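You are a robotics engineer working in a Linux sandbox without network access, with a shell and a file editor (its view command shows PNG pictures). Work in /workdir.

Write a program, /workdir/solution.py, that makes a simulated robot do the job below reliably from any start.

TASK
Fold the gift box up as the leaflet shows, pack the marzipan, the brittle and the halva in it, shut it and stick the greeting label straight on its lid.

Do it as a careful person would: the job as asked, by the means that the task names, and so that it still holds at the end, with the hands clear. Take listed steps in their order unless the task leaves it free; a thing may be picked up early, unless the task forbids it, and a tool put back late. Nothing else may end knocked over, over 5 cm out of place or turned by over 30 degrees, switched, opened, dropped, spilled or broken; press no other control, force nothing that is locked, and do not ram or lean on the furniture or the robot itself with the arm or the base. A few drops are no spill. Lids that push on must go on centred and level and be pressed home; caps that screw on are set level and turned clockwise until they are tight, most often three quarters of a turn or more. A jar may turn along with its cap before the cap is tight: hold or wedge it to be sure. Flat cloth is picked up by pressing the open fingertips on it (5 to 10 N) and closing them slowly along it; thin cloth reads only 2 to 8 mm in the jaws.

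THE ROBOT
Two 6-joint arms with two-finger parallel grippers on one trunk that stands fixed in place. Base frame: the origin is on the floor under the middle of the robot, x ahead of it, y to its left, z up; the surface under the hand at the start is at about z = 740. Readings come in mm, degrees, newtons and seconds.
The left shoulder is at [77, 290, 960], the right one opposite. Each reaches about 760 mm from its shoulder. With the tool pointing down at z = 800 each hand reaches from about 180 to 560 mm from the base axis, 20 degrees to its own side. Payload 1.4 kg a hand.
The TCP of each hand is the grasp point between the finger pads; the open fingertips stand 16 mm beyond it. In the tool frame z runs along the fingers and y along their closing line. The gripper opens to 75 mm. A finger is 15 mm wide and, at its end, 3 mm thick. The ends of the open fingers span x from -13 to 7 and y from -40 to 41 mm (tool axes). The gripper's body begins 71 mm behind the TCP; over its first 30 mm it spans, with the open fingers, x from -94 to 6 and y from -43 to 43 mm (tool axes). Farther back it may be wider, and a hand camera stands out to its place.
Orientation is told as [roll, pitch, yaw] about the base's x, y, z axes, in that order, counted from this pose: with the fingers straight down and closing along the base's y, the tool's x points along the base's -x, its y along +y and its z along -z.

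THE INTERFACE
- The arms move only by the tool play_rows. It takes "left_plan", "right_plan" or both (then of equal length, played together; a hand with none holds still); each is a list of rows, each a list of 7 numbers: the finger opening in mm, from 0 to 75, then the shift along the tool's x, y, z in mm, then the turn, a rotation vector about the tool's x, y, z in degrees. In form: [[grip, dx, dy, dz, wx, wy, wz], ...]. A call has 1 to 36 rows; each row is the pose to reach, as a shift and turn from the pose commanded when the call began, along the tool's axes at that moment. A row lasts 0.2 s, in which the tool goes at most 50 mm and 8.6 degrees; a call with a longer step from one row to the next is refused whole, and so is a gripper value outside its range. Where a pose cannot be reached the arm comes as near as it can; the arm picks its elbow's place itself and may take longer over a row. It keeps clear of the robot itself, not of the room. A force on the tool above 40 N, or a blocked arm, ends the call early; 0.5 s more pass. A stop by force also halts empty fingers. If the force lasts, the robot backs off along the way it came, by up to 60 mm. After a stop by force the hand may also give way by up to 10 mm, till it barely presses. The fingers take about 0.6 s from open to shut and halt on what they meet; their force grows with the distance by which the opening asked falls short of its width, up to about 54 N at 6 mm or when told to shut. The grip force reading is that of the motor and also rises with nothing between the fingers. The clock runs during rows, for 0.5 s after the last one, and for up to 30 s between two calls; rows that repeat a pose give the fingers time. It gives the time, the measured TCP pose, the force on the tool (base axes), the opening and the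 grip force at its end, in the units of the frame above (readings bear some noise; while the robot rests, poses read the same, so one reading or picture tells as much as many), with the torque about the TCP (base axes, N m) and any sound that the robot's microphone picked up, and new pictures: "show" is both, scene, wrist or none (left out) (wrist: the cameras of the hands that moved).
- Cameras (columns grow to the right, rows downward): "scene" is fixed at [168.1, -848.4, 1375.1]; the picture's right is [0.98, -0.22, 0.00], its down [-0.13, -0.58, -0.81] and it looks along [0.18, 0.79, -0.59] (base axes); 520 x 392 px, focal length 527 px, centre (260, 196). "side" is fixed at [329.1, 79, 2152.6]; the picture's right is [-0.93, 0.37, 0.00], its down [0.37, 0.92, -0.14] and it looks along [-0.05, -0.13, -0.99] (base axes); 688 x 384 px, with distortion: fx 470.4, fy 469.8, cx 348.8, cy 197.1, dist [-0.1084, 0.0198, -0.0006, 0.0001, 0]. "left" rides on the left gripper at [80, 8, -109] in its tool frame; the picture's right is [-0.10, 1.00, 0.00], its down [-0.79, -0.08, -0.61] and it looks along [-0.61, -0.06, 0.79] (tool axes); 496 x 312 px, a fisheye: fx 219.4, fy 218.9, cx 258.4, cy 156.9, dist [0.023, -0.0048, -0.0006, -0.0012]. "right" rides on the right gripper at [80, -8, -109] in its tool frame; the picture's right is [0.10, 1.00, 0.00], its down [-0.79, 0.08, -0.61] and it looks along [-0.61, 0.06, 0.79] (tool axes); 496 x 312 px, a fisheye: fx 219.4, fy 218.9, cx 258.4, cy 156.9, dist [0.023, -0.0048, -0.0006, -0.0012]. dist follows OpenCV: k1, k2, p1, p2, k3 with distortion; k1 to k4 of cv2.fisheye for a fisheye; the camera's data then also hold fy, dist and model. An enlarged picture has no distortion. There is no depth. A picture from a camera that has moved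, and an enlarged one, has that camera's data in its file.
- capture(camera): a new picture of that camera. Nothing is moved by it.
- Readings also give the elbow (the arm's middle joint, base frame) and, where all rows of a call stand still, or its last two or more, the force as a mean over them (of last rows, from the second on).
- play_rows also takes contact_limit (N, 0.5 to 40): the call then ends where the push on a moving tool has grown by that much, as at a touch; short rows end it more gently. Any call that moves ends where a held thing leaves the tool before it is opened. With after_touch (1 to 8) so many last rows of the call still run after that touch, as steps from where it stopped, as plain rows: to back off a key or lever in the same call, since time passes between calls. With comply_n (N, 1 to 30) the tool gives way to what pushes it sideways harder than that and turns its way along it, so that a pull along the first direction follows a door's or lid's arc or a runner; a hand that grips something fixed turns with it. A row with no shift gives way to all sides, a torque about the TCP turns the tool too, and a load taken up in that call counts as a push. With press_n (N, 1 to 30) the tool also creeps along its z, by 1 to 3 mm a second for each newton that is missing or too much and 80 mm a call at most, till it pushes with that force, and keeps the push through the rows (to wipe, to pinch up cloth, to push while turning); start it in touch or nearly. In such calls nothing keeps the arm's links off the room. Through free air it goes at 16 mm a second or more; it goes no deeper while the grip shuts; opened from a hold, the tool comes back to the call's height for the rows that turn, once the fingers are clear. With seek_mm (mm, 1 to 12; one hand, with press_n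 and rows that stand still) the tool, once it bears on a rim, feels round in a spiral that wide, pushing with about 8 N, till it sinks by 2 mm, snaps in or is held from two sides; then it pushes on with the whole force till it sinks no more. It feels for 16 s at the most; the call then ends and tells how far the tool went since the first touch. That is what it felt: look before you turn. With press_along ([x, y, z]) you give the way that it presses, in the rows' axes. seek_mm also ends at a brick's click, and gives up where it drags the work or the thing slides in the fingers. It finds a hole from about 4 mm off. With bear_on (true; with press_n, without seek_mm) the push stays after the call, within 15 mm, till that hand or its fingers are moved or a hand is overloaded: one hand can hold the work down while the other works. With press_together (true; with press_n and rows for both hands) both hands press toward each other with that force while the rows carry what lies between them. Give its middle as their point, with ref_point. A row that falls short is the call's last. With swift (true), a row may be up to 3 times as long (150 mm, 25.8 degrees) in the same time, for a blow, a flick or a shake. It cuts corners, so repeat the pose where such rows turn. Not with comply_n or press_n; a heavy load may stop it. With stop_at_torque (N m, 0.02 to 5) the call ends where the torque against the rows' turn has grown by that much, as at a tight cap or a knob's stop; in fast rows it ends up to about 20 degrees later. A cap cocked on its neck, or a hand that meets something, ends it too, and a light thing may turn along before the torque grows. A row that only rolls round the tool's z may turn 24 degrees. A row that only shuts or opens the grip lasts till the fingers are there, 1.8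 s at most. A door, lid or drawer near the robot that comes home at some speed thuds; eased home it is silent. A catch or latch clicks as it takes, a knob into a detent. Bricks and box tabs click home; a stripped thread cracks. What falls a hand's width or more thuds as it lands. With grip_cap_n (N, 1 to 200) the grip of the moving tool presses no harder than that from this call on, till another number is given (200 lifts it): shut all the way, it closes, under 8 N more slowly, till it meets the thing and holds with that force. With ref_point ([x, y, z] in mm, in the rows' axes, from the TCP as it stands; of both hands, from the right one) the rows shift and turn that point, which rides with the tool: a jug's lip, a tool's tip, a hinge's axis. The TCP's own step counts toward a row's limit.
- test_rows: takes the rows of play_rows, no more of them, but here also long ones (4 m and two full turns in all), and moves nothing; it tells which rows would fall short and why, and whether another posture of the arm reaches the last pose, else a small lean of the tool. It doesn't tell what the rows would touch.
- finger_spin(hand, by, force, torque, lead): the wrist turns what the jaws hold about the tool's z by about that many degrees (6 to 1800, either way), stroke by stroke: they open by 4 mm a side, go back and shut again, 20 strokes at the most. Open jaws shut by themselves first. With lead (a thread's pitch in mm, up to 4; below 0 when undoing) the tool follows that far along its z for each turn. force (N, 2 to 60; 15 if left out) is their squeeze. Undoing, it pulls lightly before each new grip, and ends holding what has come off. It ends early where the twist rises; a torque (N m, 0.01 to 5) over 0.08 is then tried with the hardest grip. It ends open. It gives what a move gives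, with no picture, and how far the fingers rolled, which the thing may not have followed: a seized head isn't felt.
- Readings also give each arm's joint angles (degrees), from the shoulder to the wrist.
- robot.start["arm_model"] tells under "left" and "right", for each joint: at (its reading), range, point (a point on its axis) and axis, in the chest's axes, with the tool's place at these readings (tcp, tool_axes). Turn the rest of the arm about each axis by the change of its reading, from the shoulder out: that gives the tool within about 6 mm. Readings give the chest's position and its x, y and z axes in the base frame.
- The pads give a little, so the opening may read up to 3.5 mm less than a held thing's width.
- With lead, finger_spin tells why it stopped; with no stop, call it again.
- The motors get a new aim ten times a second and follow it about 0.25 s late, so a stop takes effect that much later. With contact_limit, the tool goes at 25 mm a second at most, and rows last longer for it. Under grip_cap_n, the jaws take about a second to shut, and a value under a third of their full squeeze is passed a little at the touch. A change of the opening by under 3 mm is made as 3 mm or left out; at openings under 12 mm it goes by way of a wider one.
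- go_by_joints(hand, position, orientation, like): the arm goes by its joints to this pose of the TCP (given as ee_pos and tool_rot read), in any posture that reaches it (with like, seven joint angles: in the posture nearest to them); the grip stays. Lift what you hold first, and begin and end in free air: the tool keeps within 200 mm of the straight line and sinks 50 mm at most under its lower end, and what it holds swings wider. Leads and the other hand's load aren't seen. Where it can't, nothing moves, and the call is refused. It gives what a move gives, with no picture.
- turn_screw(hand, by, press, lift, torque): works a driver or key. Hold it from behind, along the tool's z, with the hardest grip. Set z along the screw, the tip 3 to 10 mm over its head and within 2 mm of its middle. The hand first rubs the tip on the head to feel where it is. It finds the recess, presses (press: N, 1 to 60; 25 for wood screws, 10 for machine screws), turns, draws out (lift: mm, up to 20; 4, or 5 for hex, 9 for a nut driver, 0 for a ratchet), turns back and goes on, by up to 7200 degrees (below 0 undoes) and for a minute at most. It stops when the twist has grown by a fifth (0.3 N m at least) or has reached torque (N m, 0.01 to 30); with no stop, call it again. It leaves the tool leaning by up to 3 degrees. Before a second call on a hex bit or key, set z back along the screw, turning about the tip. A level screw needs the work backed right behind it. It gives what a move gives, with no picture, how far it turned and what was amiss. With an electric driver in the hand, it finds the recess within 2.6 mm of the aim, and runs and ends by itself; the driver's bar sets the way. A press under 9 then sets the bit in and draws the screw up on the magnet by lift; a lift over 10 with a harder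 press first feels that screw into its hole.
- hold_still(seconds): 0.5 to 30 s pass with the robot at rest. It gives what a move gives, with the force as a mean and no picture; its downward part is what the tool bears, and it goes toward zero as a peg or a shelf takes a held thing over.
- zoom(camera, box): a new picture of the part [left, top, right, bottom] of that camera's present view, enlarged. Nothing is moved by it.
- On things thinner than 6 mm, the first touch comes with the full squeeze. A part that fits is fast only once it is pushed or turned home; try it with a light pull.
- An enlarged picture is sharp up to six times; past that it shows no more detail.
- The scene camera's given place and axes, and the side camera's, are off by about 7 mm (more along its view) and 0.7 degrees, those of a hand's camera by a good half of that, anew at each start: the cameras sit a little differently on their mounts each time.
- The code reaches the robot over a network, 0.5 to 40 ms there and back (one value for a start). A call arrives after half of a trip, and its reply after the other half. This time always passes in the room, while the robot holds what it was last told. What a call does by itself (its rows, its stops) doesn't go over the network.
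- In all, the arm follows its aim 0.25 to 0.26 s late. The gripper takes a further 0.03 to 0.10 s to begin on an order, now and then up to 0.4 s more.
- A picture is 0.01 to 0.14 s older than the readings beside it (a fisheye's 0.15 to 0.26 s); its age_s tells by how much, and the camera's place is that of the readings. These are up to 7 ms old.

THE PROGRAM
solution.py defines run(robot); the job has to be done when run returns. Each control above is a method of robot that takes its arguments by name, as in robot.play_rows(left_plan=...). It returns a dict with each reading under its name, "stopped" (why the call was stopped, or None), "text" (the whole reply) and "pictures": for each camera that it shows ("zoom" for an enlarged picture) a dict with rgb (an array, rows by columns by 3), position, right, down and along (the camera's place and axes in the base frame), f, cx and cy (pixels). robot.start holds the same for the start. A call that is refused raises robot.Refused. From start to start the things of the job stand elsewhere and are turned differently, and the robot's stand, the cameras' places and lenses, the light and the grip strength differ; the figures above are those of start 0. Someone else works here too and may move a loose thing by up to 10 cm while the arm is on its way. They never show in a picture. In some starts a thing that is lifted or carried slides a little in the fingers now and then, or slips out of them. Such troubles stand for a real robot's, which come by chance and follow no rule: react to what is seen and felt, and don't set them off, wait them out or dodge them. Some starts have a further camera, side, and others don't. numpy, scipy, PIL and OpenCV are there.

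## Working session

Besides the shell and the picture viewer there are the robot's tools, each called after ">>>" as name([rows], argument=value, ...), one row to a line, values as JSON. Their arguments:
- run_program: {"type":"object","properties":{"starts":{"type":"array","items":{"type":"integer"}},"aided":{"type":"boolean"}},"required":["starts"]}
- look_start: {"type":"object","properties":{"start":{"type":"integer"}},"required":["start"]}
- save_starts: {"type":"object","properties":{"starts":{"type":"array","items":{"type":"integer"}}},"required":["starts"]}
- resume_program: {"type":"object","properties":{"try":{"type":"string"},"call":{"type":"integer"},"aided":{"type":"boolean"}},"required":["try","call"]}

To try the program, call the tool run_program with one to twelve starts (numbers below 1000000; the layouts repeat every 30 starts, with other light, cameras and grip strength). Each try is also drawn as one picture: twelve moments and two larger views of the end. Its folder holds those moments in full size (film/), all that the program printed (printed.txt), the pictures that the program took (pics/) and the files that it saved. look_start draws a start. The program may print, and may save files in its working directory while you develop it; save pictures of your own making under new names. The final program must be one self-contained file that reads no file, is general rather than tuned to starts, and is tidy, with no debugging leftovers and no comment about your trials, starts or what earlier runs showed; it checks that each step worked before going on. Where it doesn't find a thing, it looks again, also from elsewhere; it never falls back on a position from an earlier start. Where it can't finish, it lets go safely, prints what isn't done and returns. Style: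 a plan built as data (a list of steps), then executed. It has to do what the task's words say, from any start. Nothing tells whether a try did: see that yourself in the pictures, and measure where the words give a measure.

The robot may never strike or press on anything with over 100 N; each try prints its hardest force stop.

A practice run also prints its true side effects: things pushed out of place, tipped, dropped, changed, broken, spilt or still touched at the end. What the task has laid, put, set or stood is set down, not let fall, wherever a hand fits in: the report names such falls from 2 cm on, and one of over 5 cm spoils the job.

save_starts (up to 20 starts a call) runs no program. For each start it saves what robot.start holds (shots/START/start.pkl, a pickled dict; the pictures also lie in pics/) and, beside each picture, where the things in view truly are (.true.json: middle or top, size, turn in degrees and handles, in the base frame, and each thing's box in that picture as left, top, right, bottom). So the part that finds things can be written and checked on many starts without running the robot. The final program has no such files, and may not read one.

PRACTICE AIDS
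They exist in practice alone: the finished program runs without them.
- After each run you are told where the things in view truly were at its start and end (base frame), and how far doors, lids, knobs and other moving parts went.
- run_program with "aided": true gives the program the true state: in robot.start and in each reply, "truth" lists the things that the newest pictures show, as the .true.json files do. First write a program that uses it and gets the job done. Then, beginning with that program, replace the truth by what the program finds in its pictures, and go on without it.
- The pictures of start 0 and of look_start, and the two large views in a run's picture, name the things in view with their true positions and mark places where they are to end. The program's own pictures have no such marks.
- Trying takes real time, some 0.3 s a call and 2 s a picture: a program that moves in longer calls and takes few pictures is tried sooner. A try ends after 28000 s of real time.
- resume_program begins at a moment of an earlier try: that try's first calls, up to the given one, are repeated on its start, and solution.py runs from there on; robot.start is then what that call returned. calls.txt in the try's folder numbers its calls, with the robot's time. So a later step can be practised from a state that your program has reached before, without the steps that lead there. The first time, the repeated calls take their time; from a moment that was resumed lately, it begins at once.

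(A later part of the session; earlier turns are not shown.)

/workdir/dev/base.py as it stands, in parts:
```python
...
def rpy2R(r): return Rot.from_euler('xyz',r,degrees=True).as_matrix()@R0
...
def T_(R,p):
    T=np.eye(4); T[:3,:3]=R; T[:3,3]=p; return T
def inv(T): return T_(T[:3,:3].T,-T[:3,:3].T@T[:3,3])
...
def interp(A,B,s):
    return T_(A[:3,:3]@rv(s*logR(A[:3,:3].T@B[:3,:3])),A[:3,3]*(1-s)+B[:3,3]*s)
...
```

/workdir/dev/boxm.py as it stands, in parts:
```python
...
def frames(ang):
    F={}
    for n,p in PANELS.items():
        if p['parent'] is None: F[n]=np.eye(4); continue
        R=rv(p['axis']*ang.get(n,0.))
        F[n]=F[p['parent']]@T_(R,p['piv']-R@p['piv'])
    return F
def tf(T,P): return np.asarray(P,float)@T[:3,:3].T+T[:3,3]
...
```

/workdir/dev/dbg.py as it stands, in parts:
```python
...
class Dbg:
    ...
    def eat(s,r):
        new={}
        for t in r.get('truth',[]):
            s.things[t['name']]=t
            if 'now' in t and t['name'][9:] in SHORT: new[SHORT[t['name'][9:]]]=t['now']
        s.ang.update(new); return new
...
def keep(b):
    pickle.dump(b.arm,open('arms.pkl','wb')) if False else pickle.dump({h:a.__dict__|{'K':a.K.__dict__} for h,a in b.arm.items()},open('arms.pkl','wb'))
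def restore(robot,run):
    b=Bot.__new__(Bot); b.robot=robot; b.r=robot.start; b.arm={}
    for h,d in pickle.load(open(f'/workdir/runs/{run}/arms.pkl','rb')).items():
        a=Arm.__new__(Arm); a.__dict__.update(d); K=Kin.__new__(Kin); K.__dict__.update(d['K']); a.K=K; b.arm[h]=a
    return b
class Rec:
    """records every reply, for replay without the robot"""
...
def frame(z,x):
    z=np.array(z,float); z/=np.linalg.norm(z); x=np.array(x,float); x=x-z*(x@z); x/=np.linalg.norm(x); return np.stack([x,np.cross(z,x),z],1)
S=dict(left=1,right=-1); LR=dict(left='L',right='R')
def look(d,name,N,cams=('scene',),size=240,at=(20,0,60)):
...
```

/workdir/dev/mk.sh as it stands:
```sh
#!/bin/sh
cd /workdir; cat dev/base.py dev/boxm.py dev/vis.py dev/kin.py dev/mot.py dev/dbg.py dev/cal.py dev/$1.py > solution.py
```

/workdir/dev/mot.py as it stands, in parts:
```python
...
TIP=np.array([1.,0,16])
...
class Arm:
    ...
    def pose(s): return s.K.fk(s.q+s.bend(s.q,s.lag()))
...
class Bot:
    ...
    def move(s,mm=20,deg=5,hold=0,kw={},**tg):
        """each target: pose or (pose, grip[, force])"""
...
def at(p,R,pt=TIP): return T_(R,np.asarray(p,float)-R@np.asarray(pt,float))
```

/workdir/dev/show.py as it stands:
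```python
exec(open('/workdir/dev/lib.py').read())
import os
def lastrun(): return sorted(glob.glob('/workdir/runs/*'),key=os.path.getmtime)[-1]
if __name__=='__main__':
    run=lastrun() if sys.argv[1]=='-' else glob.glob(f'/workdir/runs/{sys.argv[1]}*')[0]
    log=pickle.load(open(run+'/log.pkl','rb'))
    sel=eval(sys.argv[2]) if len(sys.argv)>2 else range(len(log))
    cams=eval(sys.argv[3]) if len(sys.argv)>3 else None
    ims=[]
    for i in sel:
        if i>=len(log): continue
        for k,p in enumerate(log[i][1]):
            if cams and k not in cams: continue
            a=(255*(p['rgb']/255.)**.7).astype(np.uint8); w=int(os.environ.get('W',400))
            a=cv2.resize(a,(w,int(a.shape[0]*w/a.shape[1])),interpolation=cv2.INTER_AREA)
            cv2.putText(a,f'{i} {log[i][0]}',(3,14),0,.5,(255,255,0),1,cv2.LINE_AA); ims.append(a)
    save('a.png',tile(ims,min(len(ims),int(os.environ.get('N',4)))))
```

>>> resume_program(try="016_start7", call=8, aided=true)

```text
start 7: the program ran to its end; ended at 69 s after 37 calls; force stops 0; side effects: eid label feed is still touched; eid halva is still touched; picture: runs/029_start7/film.png
truly, at the start (base frame, mm): gift box middle [317.0, -31.0, 741.0], turned -97.0 degrees; marzipan middle [570.0, 432.0, 757.0], turned 165.0 degrees; gift box inside top [321.0, -31.0, 743.0], turned -97.0 degrees; brittle middle [555.0, 351.0, 756.0], turned 169.0 degrees; halva middle [539.0, 271.0, 757.0], turned 173.0 degrees; greeting label middle [469.0, -362.0, 815.0], turned -106.0 degrees; gift box front wall middle [225.0, -19.0, 741.0], turned to 0.0 degrees (shut 90.0, open 0.0); gift box right front ear middle [211.0, -140.0, 741.0], turned to -0.0 degrees (shut 90.0, open 0.0); gift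 box right outer wall middle [301.0, -160.0, 741.0], turned to 0.0 degrees (shut 90.0, open 0.0); gift box right wall top middle [296.0, -194.0, 741.0], turned to 0.0 degrees (shut 90.0, open 0.0); gift box back wall middle [410.0, -43.0, 741.0], turned to -0.0 degrees (shut 90.0, open 0.0); gift box right back ear middle [393.0, -164.0, 741.0], turned to 0.0 degrees (shut 90.0, open 0.0); gift box left front ear middle [242.0, 102.0, 741.0], turned to -0.0 degrees (shut 90.0, open 0.0); gift box right inner wall middle [292.0, -228.0, 741.0], turned to 0.0 degrees (shut 90.0, open 0.0); gift box left outer wall middle [334.0, 98.0, 741.0], turned to 0.0 degrees (shut 90.0, open 0.0); gift box left wall top middle [339.0, 133.0, 741.0], turned to 0.0 degrees (shut 90.0, open 0.0)
truly, at the end (base frame, mm): gift box middle [321.0, -27.0, 742.0], turned -97.0 degrees; marzipan middle [570.0, 432.0, 757.0], turned 165.0 degrees; gift box inside top [325.0, -28.0, 743.0], turned -97.0 degrees; brittle middle [555.0, 351.0, 756.0], turned 169.0 degrees; halva middle [539.0, 271.0, 757.0], turned 173.0 degrees; greeting label middle [469.0, -362.0, 815.0], turned -106.0 degrees; gift box left back ear middle [427.0, 84.0, 742.0], turned to 1.1 degrees (shut 90.0, open 0.0); gift box right back ear middle [398.0, -160.0, 742.0], turned to 0.0 degrees (shut 90.0, open 0.0); gift box left lid wing middle [518.0, 61.0, 742.0], turned to 0.0 degrees (shut 90.0, open 0.0); gift box right lid wing middle [493.0, -158.0, 742.0], turned to 0.0 degrees (shut 90.0, open 0.0); gift box left wall top middle [340.0, 136.0, 742.0], turned to 0.0 degrees (shut 90.0, open 0.0); gift box left inner wall middle [344.0, 170.0, 742.0], turned to -0.0 degrees (shut 90.0, open 0.0); gift box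 left outer wall middle [336.0, 102.0, 742.0], turned to -0.0 degrees (shut 90.0, open 0.0); gift box right outer wall middle [306.0, -157.0, 742.0], turned to -0.0 degrees (shut 90.0, open 0.0); gift box right wall top middle [302.0, -191.0, 742.0], turned to 0.0 degrees (shut 90.0, open 0.0); gift box back wall middle [414.0, -38.0, 742.0], turned to -0.0 degrees (shut 90.0, open 0.0)
truly, parts that move: gift box front wall turns from 90 (shut) to 0 (open) degrees: 0 at the start, 0 to 0 on the way, 0 at the end; gift box right front ear turns from 90 (shut) to 0 (open) degrees: -0 at the start, -0 to -0 on the way, 0 at the end; gift box right outer wall turns from 90 (shut) to 0 (open) degrees: 0 at the start, 0 to 0 on the way, -0 at the end; gift box right wall top turns from 90 (shut) to 0 (open) degrees: 0 at the start, 0 to 0 on the way, 0 at the end; gift box back wall turns from 90 (shut) to 0 (open) degrees: -0 at the start, -0 to -0 on the way, -0 at the end; gift box right back ear turns from 90 (shut) to 0 (open) degrees: 0 at the start, 0 to 0 on the way, 0 at the end; gift box left front ear turns from 90 (shut) to 0 (open) degrees: -0 at the start, -0 to -0 on the way, 0 at the end; gift box right inner wall turns from 90 (shut) to 0 (open) degrees: 0 at the start, 0 to 0 on the way, 0 at the end
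#0 s1 321,-25,742,-6,0 back=-0 lid=-0 earBL=1 earBR=0 wingR=0 e-3,-30,3 g75 e8,26,6 g75
#1 rel 321,-25,742,-6,0 earBL=1 earBR=0 wingR=0 e-4,2,1 g75 e-3,-0,-1 g75
#2 s2 321,-27,742,-7,0 back=-0 lid=-0 earBL=1 earBR=0 wingR=0 e1,0,1 g75 e1,-2,1 g75
#3 grip 321,-27,742,-7,0 back=-0 earBL=1 earBR=0 wingR=0 e-1,0,-3 g0 e0,-1,-0 g0
#4 45 321,-27,742,-7,0 back=-0 earBL=1 earBR=0 e-3,4,-5 g0 e-2,-4,-4 g0
#5 regrip 321,-27,742,-7,0 back=-0 earBL=1 earBR=0 wingR=0 e-1,0,-0 g0 e-0,-1,-1 g0
#6 95 321,-27,742,-7,0 back=-0 earBL=1 earBR=0 wingR=0 e1,0,-1 g0 e-11,-4,-1 g0
#7 140 321,-27,742,-7,0 back=-0 earBL=1 earBR=0 wingR=0 e-6,1,-5 g0 e-5,-2,-4 g0
unreachable right [ 443.5 -161.5  787.6] [-11.2 -54.5 120.3] [   4.1   50.2   87.2   59.8   36.7 -118. ] 5.353824666716225
#8 back 321,-27,742,-7,0 back=-0 earBL=1 earBR=0 wingR=0 e5,0,2 g0 e-17,3,39 g0
```

```bash
cd /workdir; W=440 N=3 python3 dev/show.py - 'range(9)' '[0]'
```

```text
(no output)
```

View /workdir/v/a.png

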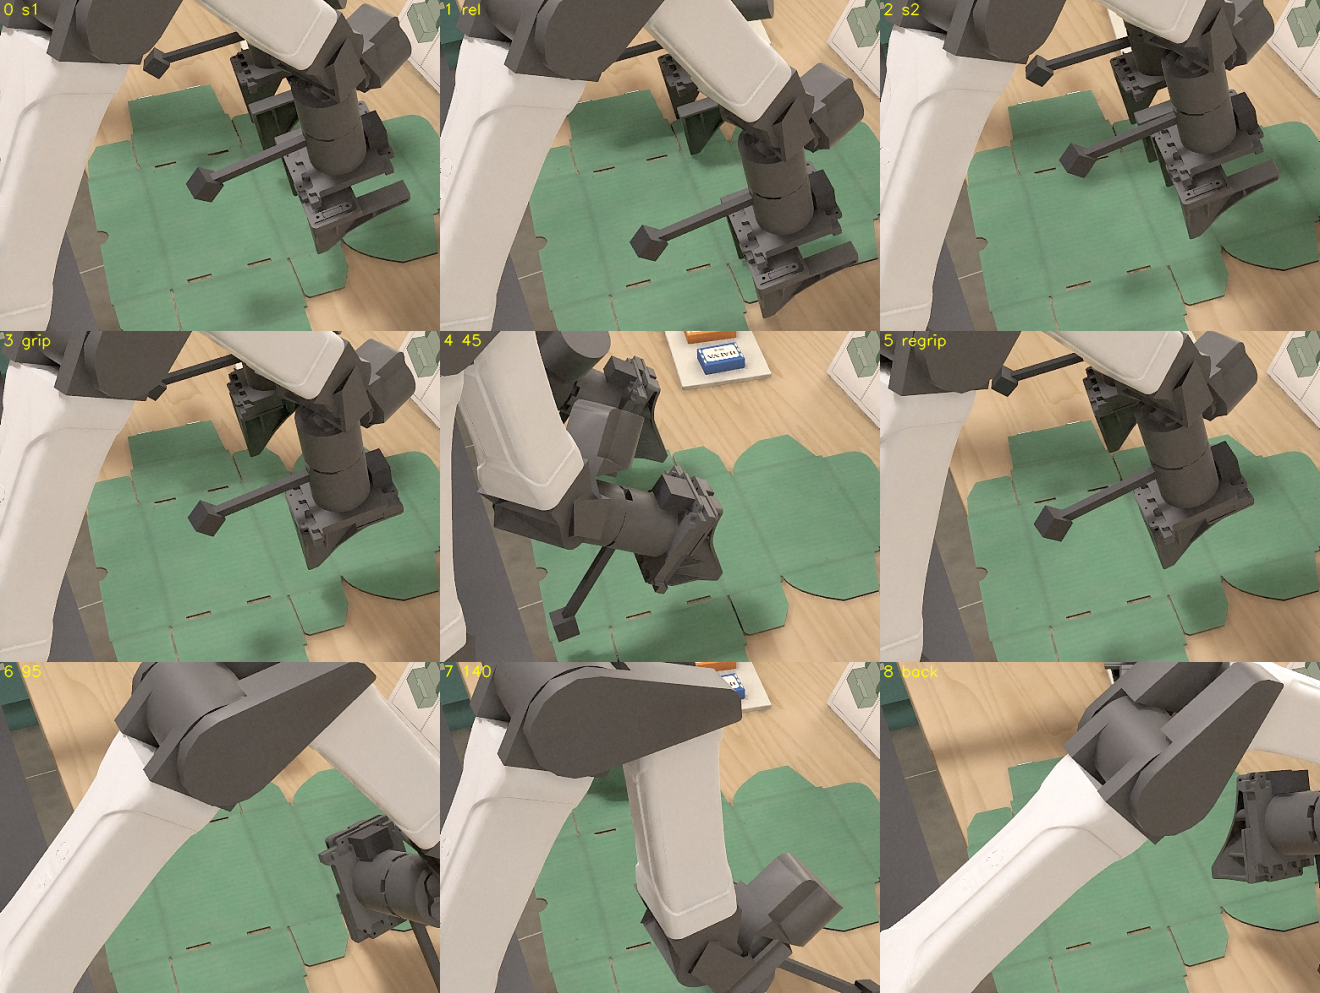

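```bash
cd /workdir; cat > dev/e14.py <<'E'
def run(robot):
    robot=Rec(robot); b=restore(robot,'016_start7'); d=Dbg(b); d.eat(robot.capture(camera='scene')); B=d.B()
    def P(p,rpy,pt=TIP): return B@at(p,rpy2R(rpy),pt)
    def W(f): return B[:3,:3]@f
    G=75; x=88; y0=95; L=56.8; e=y0+L
    def both(way,**k):
        b.move(**k,**{h:[(P([x,s*y,z],[-s*th,pitch,0],[1,s*G/2,15]),G,W([0,-s*f,-fz])) for y,z,f,fz in way] for h,s in S.items()})
        return np.array([tf(inv(B)@b.arm[h].pose(),[1,s*G/2,15])*[1,s,1] for h,s in S.items()])
    def truth():
        n=d.eat(robot.capture(camera='right')); n.update(d.eat(robot.capture(camera='left'))); return f"{n.get('earBL',-9):.0f}/{n.get('earBR',-9):.0f}"
    th,pitch=4,0
    both([(e+12,60,0,0)],mm=35)
    for th,pitch,F,D in ((4,0,10,1),(4,-10,10,1),(4,-10,10,6),(4,0,10,6),(10,0,10,6),(-3,0,10,6),(4,0,16,6),(4,0,6,4),(10,-10,10,6),(4,-20,10,6),(20,0,10,6),(4,10,10,6)):
        B=d.B()
        p0=both([(e+10,15,0,0),(e+10,-1.5,0,0),(e+10,-1.5,0,max(3,D))],mm=15,hold=1); o=[]
        o.append(both([(e,-1.5,0,max(3,D)),(e,-1.5,F,max(3,D)),(e,-1.5,F,D)],mm=5,hold=1))
        o.append(both([(e,-1.5,F,0),(e,2,F,0)],mm=8,hold=1)); t1=truth()
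        o.append(both([(e-1,10,F,0)],mm=4,hold=1)); t2=truth()
        print(th,pitch,F,D,'z0',p0[:,2],*[' '.join(f'{p[i,1]-e:.0f},{p[i,2]-p0[i,2]:.1f}' for i in (0,1))+' |' for p in o],t1,t2)
        both([(e-1,10,0,0),(e+12,15,0,0)],mm=15)
E
dev/mk.sh e14
```

```text
(no output)
```

>>> resume_program(try="016_start7", call=8, aided=true)

```text
start 7: the program ran to its end; ended at 128 s after 110 calls; force stops 0; side effects: none; picture: runs/030_start7/film.png
truly, at the start (base frame, mm): gift box middle [317.0, -31.0, 741.0], turned -97.0 degrees; marzipan middle [570.0, 432.0, 757.0], turned 165.0 degrees; gift box inside top [321.0, -31.0, 743.0], turned -97.0 degrees; brittle middle [555.0, 351.0, 756.0], turned 169.0 degrees; halva middle [539.0, 271.0, 757.0], turned 173.0 degrees; greeting label middle [469.0, -362.0, 815.0], turned -106.0 degrees; gift box front wall middle [225.0, -19.0, 741.0], turned to 0.0 degrees (shut 90.0, open 0.0); gift box right front ear middle [211.0, -140.0, 741.0], turned to -0.0 degrees (shut 90.0, open 0.0); gift box right outer wall middle [301.0, -160.0, 741.0], turned to 0.0 degrees (shut 90.0, open 0.0); gift box right wall top middle [296.0, -194.0, 741.0], turned to 0.0 degrees (shut 90.0, open 0.0); gift box back wall middle [410.0, -43.0, 741.0], turned to -0.0 degrees (shut 90.0, open 0.0); gift box right back ear middle [393.0, -164.0, 741.0], turned to 0.0 degrees (shut 90.0, open 0.0); gift box left front ear middle [242.0, 102.0, 741.0], turned to -0.0 degrees (shut 90.0, open 0.0); gift box right inner wall middle [292.0, -228.0, 741.0], turned to 0.0 degrees (shut 90.0, open 0.0); gift box left outer wall middle [334.0, 98.0, 741.0], turned to 0.0 degrees (shut 90.0, open 0.0); gift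 box left wall top middle [339.0, 133.0, 741.0], turned to 0.0 degrees (shut 90.0, open 0.0)
truly, at the end (base frame, mm): gift box middle [346.0, -6.0, 742.0], turned -92.0 degrees; marzipan middle [570.0, 432.0, 757.0], turned 165.0 degrees; gift box inside top [350.0, -6.0, 743.0], turned -92.0 degrees; brittle middle [555.0, 351.0, 756.0], turned 169.0 degrees; halva middle [539.0, 271.0, 757.0], turned 173.0 degrees; greeting label middle [469.0, -362.0, 815.0], turned -106.0 degrees; gift box right back ear middle [434.0, -132.0, 742.0], turned to 0.1 degrees (shut 90.0, open 0.0); gift box left back ear middle [442.0, 113.0, 742.0], turned to 0.3 degrees (shut 90.0, open 0.0); gift box left wall top middle [352.0, 158.0, 742.0], turned to 0.0 degrees (shut 90.0, open 0.0); gift box left inner wall middle [353.0, 193.0, 742.0], turned to 0.0 degrees (shut 90.0, open 0.0); gift box left outer wall middle [350.0, 124.0, 742.0], turned to -0.0 degrees (shut 90.0, open 0.0); gift box right lid wing middle [528.0, -123.0, 742.0], turned to 0.1 degrees (shut 90.0, open 0.0); gift box back wall middle [439.0, -9.0, 742.0], turned to -0.0 degrees (shut 90.0, open 0.0); gift box right outer wall middle [342.0, -136.0, 742.0], turned to -0.0 degrees (shut 90.0, open 0.0); gift box right wall top middle [341.0, -171.0, 742.0], turned to 0.0 degrees (shut 90.0, open 0.0); gift box left lid wing middle [535.0, 98.0, 742.0], turned to 0.2 degrees (shut 90.0, open 0.0)
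truly, parts that move: gift box front wall turns from 90 (shut) to 0 (open) degrees: 0 at the start, 0 to 0 on the way, 0 at the end; gift box right front ear turns from 90 (shut) to 0 (open) degrees: -0 at the start, -0 to -0 on the way, -0 at the end; gift box right outer wall turns from 90 (shut) to 0 (open) degrees: 0 at the start, 0 to 0.1 on the way, -0 at the end; gift box right wall top turns from 90 (shut) to 0 (open) degrees: 0 at the start, 0 to 0 on the way, 0 at the end; gift box back wall turns from 90 (shut) to 0 (open) degrees: -0 at the start, -0 to 0.1 on the way, -0 at the end; gift box right back ear turns from 90 (shut) to 0 (open) degrees: 0 at the start, 0 to 9.6 on the way, 0.1 at the end; gift box left front ear turns from 90 (shut) to 0 (open) degrees: -0 at the start, -0 to -0 on the way, -0 at the end; gift box right inner wall turns from 90 (shut) to 0 (open) degrees: 0 at the start, 0 to 0 on the way, 0 at the end
4 0 10 1 z0 [ 4.5 -0.5] 1,0.5 -16,0.5 | -3,0.1 -13,0.3 | -5,1.6 -12,9.4 | 0/0 2/10
4 -10 10 1 z0 [4.4 0.2] 2,0.1 -16,0.6 | -1,-0.1 -15,1.7 | -4,2.0 -13,9.0 | 1/1 3/9
4 -10 10 6 z0 [ 4.1 -0.2] -2,0.2 -13,0.4 | -5,0.8 -11,1.9 | -7,2.6 -11,8.7 | 1/1 3/8
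4 0 10 6 z0 [ 4.3 -1.1] 0,0.2 -11,0.3 | -3,0.6 -14,1.2 | -5,1.8 -14,8.1 | 1/0 2/7
10 0 10 6 z0 [ 4.3 -0.4] 0,0.7 -15,0.4 | -4,0.9 -13,0.9 | -5,1.6 -13,10.4 | 1/0 2/10
-3 0 10 6 z0 [9.1 4.9] -27,-1.7 -32,-3.1 | -39,-1.1 -44,-1.8 | -54,-0.4 -56,4.8 | -0/-0 -0/0
4 0 16 6 z0 [ 7.  -1.1] -33,1.2 -17,0.5 | -85,4.1 -78,10.2 | -89,12.6 -82,19.2 | 0/1 0/1
4 0 6 4 z0 [ 3.9 -0.6] 5,-0.2 1,0.4 | -4,0.1 -10,0.7 | -6,2.8 -10,7.6 | -0/1 3/8
10 -10 10 6 z0 [3.7 0.3] 8,0.2 -7,0.4 | -1,0.2 -15,1.4 | -5,4.2 -13,7.8 | 2/0 6/7
4 -20 10 6 z0 [3.7 0.4] -0,-0.1 -5,0.3 | -5,0.2 -13,1.3 | -19,5.3 -25,10.0 | 1/0 0/0
20 0 10 6 z0 [ 3.9 -0.2] 5,0.2 -20,1.5 | -6,1.1 -12,2.2 | -6,2.4 -11,8.4 | 1/0 2/7
4 10 10 6 z0 [5.1 0. ] -3,0.5 -15,0.9 | -7,0.6 -12,1.6 | -40,3.0 -46,9.6 | 1/0 1/0
```

```bash
cd /workdir; cat > dev/e14.py <<'E'
def run(robot):
    robot=Rec(robot); b=restore(robot,'016_start7'); d=Dbg(b); d.eat(robot.capture(camera='scene')); B=d.B()
    def P(p,rpy,pt=TIP): return B@at(p,rpy2R(rpy),pt)
    def W(f): return B[:3,:3]@f
    G=75; x=88; y0=95; L=56.8; e=y0+L; z0={1:0,-1:0}
    def both(way,**k):
        b.move(**k,**{h:[(P([x,s*y,z+z0[s]],[-s*th,pitch,0],[1,s*G/2,15]),G,W([0,-s*f,-fz])) for y,z,f,fz in way] for h,s in S.items()})
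        return np.array([tf(inv(B)@b.arm[h].pose(),[1,s*G/2,15])*[1,s,1] for h,s in S.items()])
    def truth():
        n=d.eat(robot.capture(camera='right')); n.update(d.eat(robot.capture(camera='left'))); return f"{n.get('earBL',-9):.0f}/{n.get('earBR',-9):.0f}"
    th,pitch=10,0
    both([(e+12,60,0,0)],mm=35); out={}
    for rep in range(2):
      for th,pitch,F,D in ((9,0,9,4),(9,-12,9,4),(9,-25,9,4),(15,0,9,4),(15,-12,9,4),(15,-25,9,4),(22,0,9,4),(22,-12,9,4),(30,0,9,4),(12,10,9,4),(12,0,6,3),(12,0,14,4)):
        B=d.B(); B[2,3]=741.5; e=151.8
        p0=both([(e+12,15,0,0),(e+12,-1.5,0,0),(e+12,-1.5,0,D)],mm=15,hold=1); z0={s:p[2]+1.5 for s,p in zip((1,-1),p0)}
        both([(e-3,-1.5,0,D),(e-3,-1.5,F,D)],mm=5,hold=1)
        p=both([(e-3,-1.5,F,0),(e-5,12,F,0)],mm=4,hold=1)
        out.setdefault((th,pitch,F),[]).append(f'{truth()} y{p[:,1].sum()/2-e:.0f} z{p0[0,2]:.0f},{p0[1,2]:.0f}')
        both([(e-3,12,0,0),(e+12,15,0,0)],mm=15)
        if abs(B[1,3]+31)>40 or abs(B[0,3]-317)>40: break
    for k,v in out.items(): print(k,*v,sep=' | ')
E
dev/mk.sh e14
```

```text
(no output)
```

>>> resume_program(try="016_start7", call=8, aided=true)

```text
start 7: the program ran to its end; ended at 104 s after 62 calls; force stops 0; side effects: none; picture: runs/031_start7/film.png
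truly, at the start (base frame, mm): gift box middle [317.0, -31.0, 741.0], turned -97.0 degrees; marzipan middle [570.0, 432.0, 757.0], turned 165.0 degrees; gift box inside top [321.0, -31.0, 743.0], turned -97.0 degrees; brittle middle [555.0, 351.0, 756.0], turned 169.0 degrees; halva middle [539.0, 271.0, 757.0], turned 173.0 degrees; greeting label middle [469.0, -362.0, 815.0], turned -106.0 degrees; gift box front wall middle [225.0, -19.0, 741.0], turned to 0.0 degrees (shut 90.0, open 0.0); gift box right front ear middle [211.0, -140.0, 741.0], turned to -0.0 degrees (shut 90.0, open 0.0); gift box right outer wall middle [301.0, -160.0, 741.0], turned to 0.0 degrees (shut 90.0, open 0.0); gift box right wall top middle [296.0, -194.0, 741.0], turned to 0.0 degrees (shut 90.0, open 0.0); gift box back wall middle [410.0, -43.0, 741.0], turned to -0.0 degrees (shut 90.0, open 0.0); gift box right back ear middle [393.0, -164.0, 741.0], turned to 0.0 degrees (shut 90.0, open 0.0); gift box left front ear middle [242.0, 102.0, 741.0], turned to -0.0 degrees (shut 90.0, open 0.0); gift box right inner wall middle [292.0, -228.0, 741.0], turned to 0.0 degrees (shut 90.0, open 0.0); gift box left outer wall middle [334.0, 98.0, 741.0], turned to 0.0 degrees (shut 90.0, open 0.0); gift box left wall top middle [339.0, 133.0, 741.0], turned to 0.0 degrees (shut 90.0, open 0.0)
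truly, at the end (base frame, mm): gift box middle [326.0, 33.0, 742.0], turned -92.0 degrees; marzipan middle [570.0, 432.0, 757.0], turned 165.0 degrees; gift box inside top [330.0, 33.0, 743.0], turned -92.0 degrees; brittle middle [555.0, 351.0, 756.0], turned 169.0 degrees; halva middle [539.0, 271.0, 757.0], turned 173.0 degrees; greeting label middle [469.0, -362.0, 815.0], turned -106.0 degrees; gift box right back ear middle [413.0, -93.0, 742.0], turned to 0.6 degrees (shut 90.0, open 0.0); gift box left back ear middle [423.0, 151.0, 742.0], turned to 0.8 degrees (shut 90.0, open 0.0); gift box left outer wall middle [332.0, 163.0, 742.0], turned to -0.0 degrees (shut 90.0, open 0.0); gift box left wall top middle [333.0, 198.0, 742.0], turned to 0.3 degrees (shut 90.0, open 0.0); gift box right outer wall middle [321.0, -97.0, 742.0], turned to 0.0 degrees (shut 90.0, open 0.0); gift box right wall top middle [319.0, -132.0, 742.0], turned to 0.0 degrees (shut 90.0, open 0.0); gift box left inner wall middle [334.0, 232.0, 742.0], turned to 0.2 degrees (shut 90.0, open 0.0); gift box right lid wing middle [507.0, -85.0, 742.0], turned to 0.1 degrees (shut 90.0, open 0.0); gift box right inner wall middle [318.0, -166.0, 742.0], turned to 0.0 degrees (shut 90.0, open 0.0); gift box left lid wing middle [516.0, 136.0, 742.0], turned to 0.5 degrees (shut 90.0, open 0.0)
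truly, parts that move: gift box front wall turns from 90 (shut) to 0 (open) degrees: 0 at the start, 0 to 0 on the way, 0 at the end; gift box right front ear turns from 90 (shut) to 0 (open) degrees: -0 at the start, -0 to -0 on the way, -0 at the end; gift box right outer wall turns from 90 (shut) to 0 (open) degrees: 0 at the start, 0 to 0.1 on the way, 0 at the end; gift box right wall top turns from 90 (shut) to 0 (open) degrees: 0 at the start, 0 to 0 on the way, 0 at the end; gift box back wall turns from 90 (shut) to 0 (open) degrees: -0 at the start, -0.1 to 0.1 on the way, -0 at the end; gift box right back ear turns from 90 (shut) to 0 (open) degrees: 0 at the start, 0 to 13.8 on the way, 0.6 at the end; gift box left front ear turns from 90 (shut) to 0 (open) degrees: -0 at the start, -0 to -0 on the way, -0 at the end; gift box right inner wall turns from 90 (shut) to 0 (open) degrees: 0 at the start, 0 to 0 on the way, 0 at the end
(9, 0, 9) | 10/13 y-8 z4,-0 | 13/10 y-9 z4,-0
(9, -12, 9) | 0/0 y-60 z5,0
(9, -25, 9) | 0/1 y-62 z4,1
(15, 0, 9) | 11/13 y-8 z4,-0
(15, -12, 9) | 0/1 y-56 z4,1
(15, -25, 9) | 0/1 y-59 z4,1
(22, 0, 9) | 13/14 y-8 z4,0
(22, -12, 9) | 0/1 y-53 z4,1
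(30, 0, 9) | 1/1 y-46 z4,1
```

```bash
cd /workdir; cat > dev/ops.py <<'E'
G=75
def sincos(a): return np.sin(np.radians(a)),np.cos(np.radians(a))
class Ops:
    def __init__(s,b,d): s.b=b; s.d=d; s.z0={h:0 for h in H}
    def pads(s,B,x,way,lean=12,**k):
        """both outer pads at once; way: (y, z, squeeze, press)"""
        s.b.move(**k,**{h:[(B@at([x,S[h]*y,z+s.z0[h]],rpy2R([-S[h]*lean,0,0]),[1,S[h]*G/2,15]),G,B[:3,:3]@[0,-S[h]*f,-fz]) for y,z,f,fz in way] for h in H})
        return {h:tf(inv(B)@s.b.arm[h].pose(),[1,S[h]*G/2,15]) for h in H}
    def prise(s,B,x,y0,L,top=40):
        e=y0+L; F=9
        s.pads(B,x,[(e+12,45,0,0)],mm=35)
        p=s.pads(B,x,[(e+12,15,0,0),(e+12,-1.5,0,0),(e+12,-1.5,0,4)],mm=15,hold=1); s.z0={h:p[h][2]+1.5 for h in H}
        s.pads(B,x,[(e-2,-1.5,0,4),(e-2,-1.5,F,4)],mm=5,hold=1)
        arc=lambda a:(y0+L*sincos(a)[1]-2,L*sincos(a)[0]-3)
        s.pads(B,x,[(e-2,-1.5,F,0)]+[(*arc(a),F*(1-a/70),0) for a in (6,12,20,30,top)],mm=5,hold=10)
        s.pads(B,x,[(arc(top)[0]+4,arc(top)[1]-6,0,0),(e+12,20,0,0)],mm=12)
    def earpose(s,h,B,wall,a,e,g,r=32,v=32):
        sx=1 if wall=='back' else -1; n='ear'+wall[0].upper()+LR[h]; u=np.array([0,S[h],0.]); w=np.array([1,0,0.]); si,co=sincos(g)
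        return B@frames({wall:a,n:e})[n]@at([sx*(61.6+v),S[h]*(95+r),0],frame(-(co*u+si*w),si*u-co*w),[1,0,15])
E
sed -i 's#dev/cal.py dev/\$1.py#dev/cal.py dev/ops.py dev/$1.py#' dev/mk.sh
cat > dev/e13.py <<'E'
def run(robot):
    robot=Rec(robot); b=restore(robot,'016_start7'); d=Dbg(b); d.eat(robot.capture(camera='scene')); B=d.B(); o=Ops(b,d)
    N=['back','lid','earBL','earBR','wingR']; C=('scene','left')
    x=88; y0=95; L=56.8
    o.prise(B,x,y0,L); look(d,'rel',N,C); B=d.B()
    arc=lambda a,dz:(y0+L*sincos(a)[1],L*sincos(a)[0]-dz,0,0)
    o.pads(B,x,[(y0+L+6,4,0,0)]+[arc(a,15) for a in (22,30,40,50,60,70,78)],mm=8,hold=2); look(d,'s2',N,C)
    def go(seq,grip=0,hs=H,**k): b.move(**{'mm':10,**k},**{h:[(o.earpose(h,interp(B,B1,t),'back',a,80,g,v=v),grip) for t,a,g,v in seq] for h in hs})
    B1=B
    b.move(mm=10,**{h:(o.earpose(h,B,'back',0,80,0,r=40,v=28),14) for h in H})
    go([(0,0,0,28)],14); go([(0,0,0,28)],hold=2); look(d,'grip',N,C)
    B=T_(np.eye(3),[0,0,-3])@B; B1=T_(np.eye(3),[380,-10,738.5])
    go([(0,a,0,28) for a in (10,20,30,40,48)],hold=2); look(d,'48',N,C)
    for h in H:
        go([(0,48,0,28),(0,48,45,38)],16,[h]); go([(0,48,45,38)],0,[h],hold=2); look(d,'regrip',N,C)
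    go([(t,48+42*t,45,38) for t in (.25,.5,.75,1)],hold=15); look(d,'90',N,C)
    go([(1,90,45,38)],30,hold=1); b.move(**{h:b.arm[h].goal@T_(np.eye(3),[0,0,-70]) for h in H}); look(d,'free',N,C)
    keep(b)
E
dev/mk.sh e13
```

```text
(no output)
```

>>> resume_program(try="016_start7", call=8, aided=true)

```text
start 7: the program ran to its end; ended at 59 s after 35 calls; force stops 0; side effects: none; picture: runs/032_start7/film.png
truly, at the start (base frame, mm): gift box middle [317.0, -31.0, 741.0], turned -97.0 degrees; marzipan middle [570.0, 432.0, 757.0], turned 165.0 degrees; gift box inside top [321.0, -31.0, 743.0], turned -97.0 degrees; brittle middle [555.0, 351.0, 756.0], turned 169.0 degrees; halva middle [539.0, 271.0, 757.0], turned 173.0 degrees; greeting label middle [469.0, -362.0, 815.0], turned -106.0 degrees; gift box front wall middle [225.0, -19.0, 741.0], turned to 0.0 degrees (shut 90.0, open 0.0); gift box right front ear middle [211.0, -140.0, 741.0], turned to -0.0 degrees (shut 90.0, open 0.0); gift box right outer wall middle [301.0, -160.0, 741.0], turned to 0.0 degrees (shut 90.0, open 0.0); gift box right wall top middle [296.0, -194.0, 741.0], turned to 0.0 degrees (shut 90.0, open 0.0); gift box back wall middle [410.0, -43.0, 741.0], turned to -0.0 degrees (shut 90.0, open 0.0); gift box right back ear middle [393.0, -164.0, 741.0], turned to 0.0 degrees (shut 90.0, open 0.0); gift box left front ear middle [242.0, 102.0, 741.0], turned to -0.0 degrees (shut 90.0, open 0.0); gift box right inner wall middle [292.0, -228.0, 741.0], turned to 0.0 degrees (shut 90.0, open 0.0); gift box left outer wall middle [334.0, 98.0, 741.0], turned to 0.0 degrees (shut 90.0, open 0.0); gift box left wall top middle [339.0, 133.0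, 741.0], turned to 0.0 degrees (shut 90.0, open 0.0)
truly, at the end (base frame, mm): gift box middle [308.0, -15.0, 757.0], turned -89.0 degrees; marzipan middle [570.0, 432.0, 757.0], turned 165.0 degrees; gift box inside top [313.0, -15.0, 758.0], turned -89.0 degrees; brittle middle [555.0, 351.0, 756.0], turned 169.0 degrees; halva middle [539.0, 271.0, 757.0], turned 173.0 degrees; greeting label middle [469.0, -362.0, 815.0], turned -106.0 degrees; gift box right back ear middle [391.0, -128.0, 771.0], turned to 44.9 degrees (shut 90.0, open 0.0); gift box left back ear middle [385.0, 102.0, 771.0], turned to 42.5 degrees (shut 90.0, open 0.0); gift box right outer wall middle [312.0, -145.0, 757.0], turned to -0.0 degrees (shut 90.0, open 0.0); gift box left outer wall middle [305.0, 115.0, 757.0], turned to 0.1 degrees (shut 90.0, open 0.0); gift box left wall top middle [304.0, 149.0, 758.0], turned to -0.0 degrees (shut 90.0, open 0.0); gift box right wall top middle [313.0, -180.0, 757.0], turned to -0.0 degrees (shut 90.0, open 0.0); gift box left inner wall middle [303.0, 184.0, 758.0], turned to -0.0 degrees (shut 90.0, open 0.0); gift box right inner wall middle [314.0, -214.0, 757.0], turned to -0.0 degrees (shut 90.0, open 0.0); gift box left lid wing middle [479.0, 100.0, 789.0], turned to 0.2 degrees (shut 90.0, open 0.0); gift box right lid wing middle [485.0, -121.0, 789.0], turned to 0.1 degrees (shut 90.0, open 0.0)
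truly, parts that move: gift box front wall turns from 90 (shut) to 0 (open) degrees: 0 at the start, 0 to 0 on the way, 0 at the end; gift box right front ear turns from 90 (shut) to 0 (open) degrees: -0 at the start, -0 to -0 on the way, -0 at the end; gift box right outer wall turns from 90 (shut) to 0 (open) degrees: 0 at the start, 0 to 0.4 on the way, -0 at the end; gift box right wall top turns from 90 (shut) to 0 (open) degrees: 0 at the start, 0 to 0 on the way, -0 at the end; gift box back wall turns from 90 (shut) to 0 (open) degrees: -0 at the start, -0 to 87.8 on the way, 49.4 at the end; gift box right back ear turns from 90 (shut) to 0 (open) degrees: 0 at the start, -0.1 to 81.7 on the way, 44.9 at the end; gift box left front ear turns from 90 (shut) to 0 (open) degrees: -0 at the start, -0 to -0 on the way, -0 at the end; gift box right inner wall turns from 90 (shut) to 0 (open) degrees: 0 at the start, 0 to 0 on the way, -0 at the end
#0 rel 320,-32,742,-7,0 earBL=16 earBR=16 wingR=0 e-3,1,-3 g75 e-1,-0,-0 g75
#1 s2 319,-34,741,-7,0 back=-0 lid=0 earBL=64 earBR=63 wingR=0 e1,10,-1 g75 e-4,-10,-2 g75
#2 grip 320,-34,741,-7,0 back=0 earBL=79 earBR=79 wingR=0 e-1,-4,1 g2 e-2,3,1 g2
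#3 48 317,-31,742,-5,0 back=46 earBL=80 earBR=81 wingR=0 e-4,4,-3 g2 e-1,6,1 g2
#4 regrip 319,-32,742,-6,0 back=46 earBL=79 earBR=81 wingR=0 e3,-1,1 g2 e-1,5,1 g2
#5 regrip 311,-34,743,-6,1 back=44 lid=0 earBL=79 earBR=80 wingR=0 e-4,-3,2 g2 e1,3,0 g2
#6 90 372,-14,741,2,0 back=88 earBL=78 earBR=82 wingR=0 e-2,-2,-0 g2 e3,2,5 g2
#7 free 308,-15,757,1,14 earBL=43 earBR=45 wingR=0 e3,-2,2 g30 e3,2,2 g30
```

```bash
cd /workdir; W=400 N=4 python3 dev/show.py - 'range(9)' '[0]'
```

```text
(no output)
```

View /workdir/v/a.png

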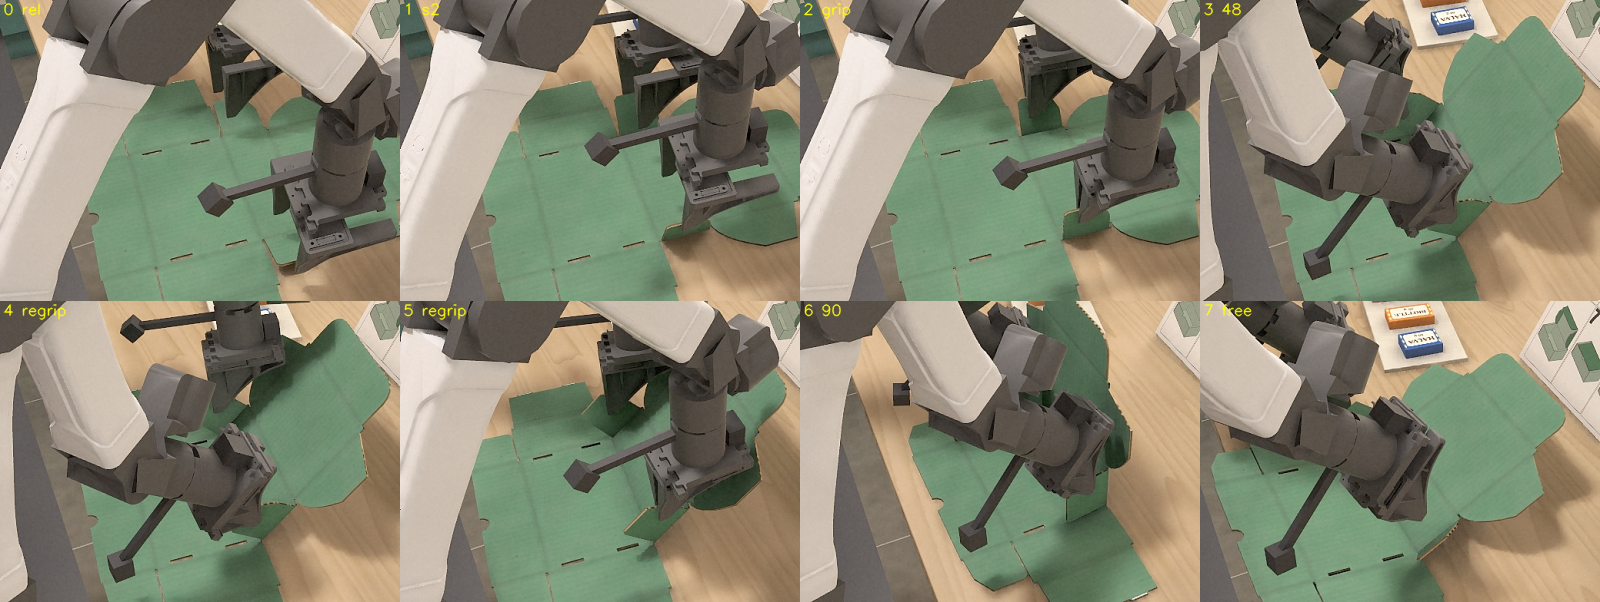

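```bash
cd /workdir; ls; ls dev; wc -l dev/*.py; cat dev/mk.sh
```

```text
dev
pics
runs
shots
solution.py
start0
v
base.py
boxm.py
cal.py
cal2.py
cal3.py
calfit.py
dbg.py
e1.py
e10.py
e11.py
e12.py
e13.py
e14.py
e2.py
e3.py
e4.py
e5.py
e6.py
e7.py
e8.py
e9.py
fingerfit.py
geo.py
kin.py
lib.py
mk.sh
mot.py
ops.py
ortho.py
plan.py
show.py
vis.py
   36 dev/base.py
   62 dev/boxm.py
   22 dev/cal.py
   10 dev/cal2.py
   32 dev/cal3.py
   33 dev/calfit.py
   66 dev/dbg.py
   24 dev/e1.py
   27 dev/e10.py
   13 dev/e11.py
   23 dev/e12.py
   18 dev/e13.py
   22 dev/e14.py
   29 dev/e2.py
   19 dev/e3.py
   24 dev/e4.py
   20 dev/e5.py
   25 dev/e6.py
    6 dev/e7.py
   21 dev/e8.py
   14 dev/e9.py
   43 dev/fingerfit.py
   44 dev/geo.py
   28 dev/kin.py
   31 dev/lib.py
  109 dev/mot.py
   19 dev/ops.py
    9 dev/ortho.py
   17 dev/plan.py
   17 dev/show.py
   58 dev/vis.py
  921 total
#!/bin/sh
cd /workdir; cat dev/base.py dev/boxm.py dev/vis.py dev/kin.py dev/mot.py dev/dbg.py dev/cal.py dev/ops.py dev/$1.py > solution.py
```

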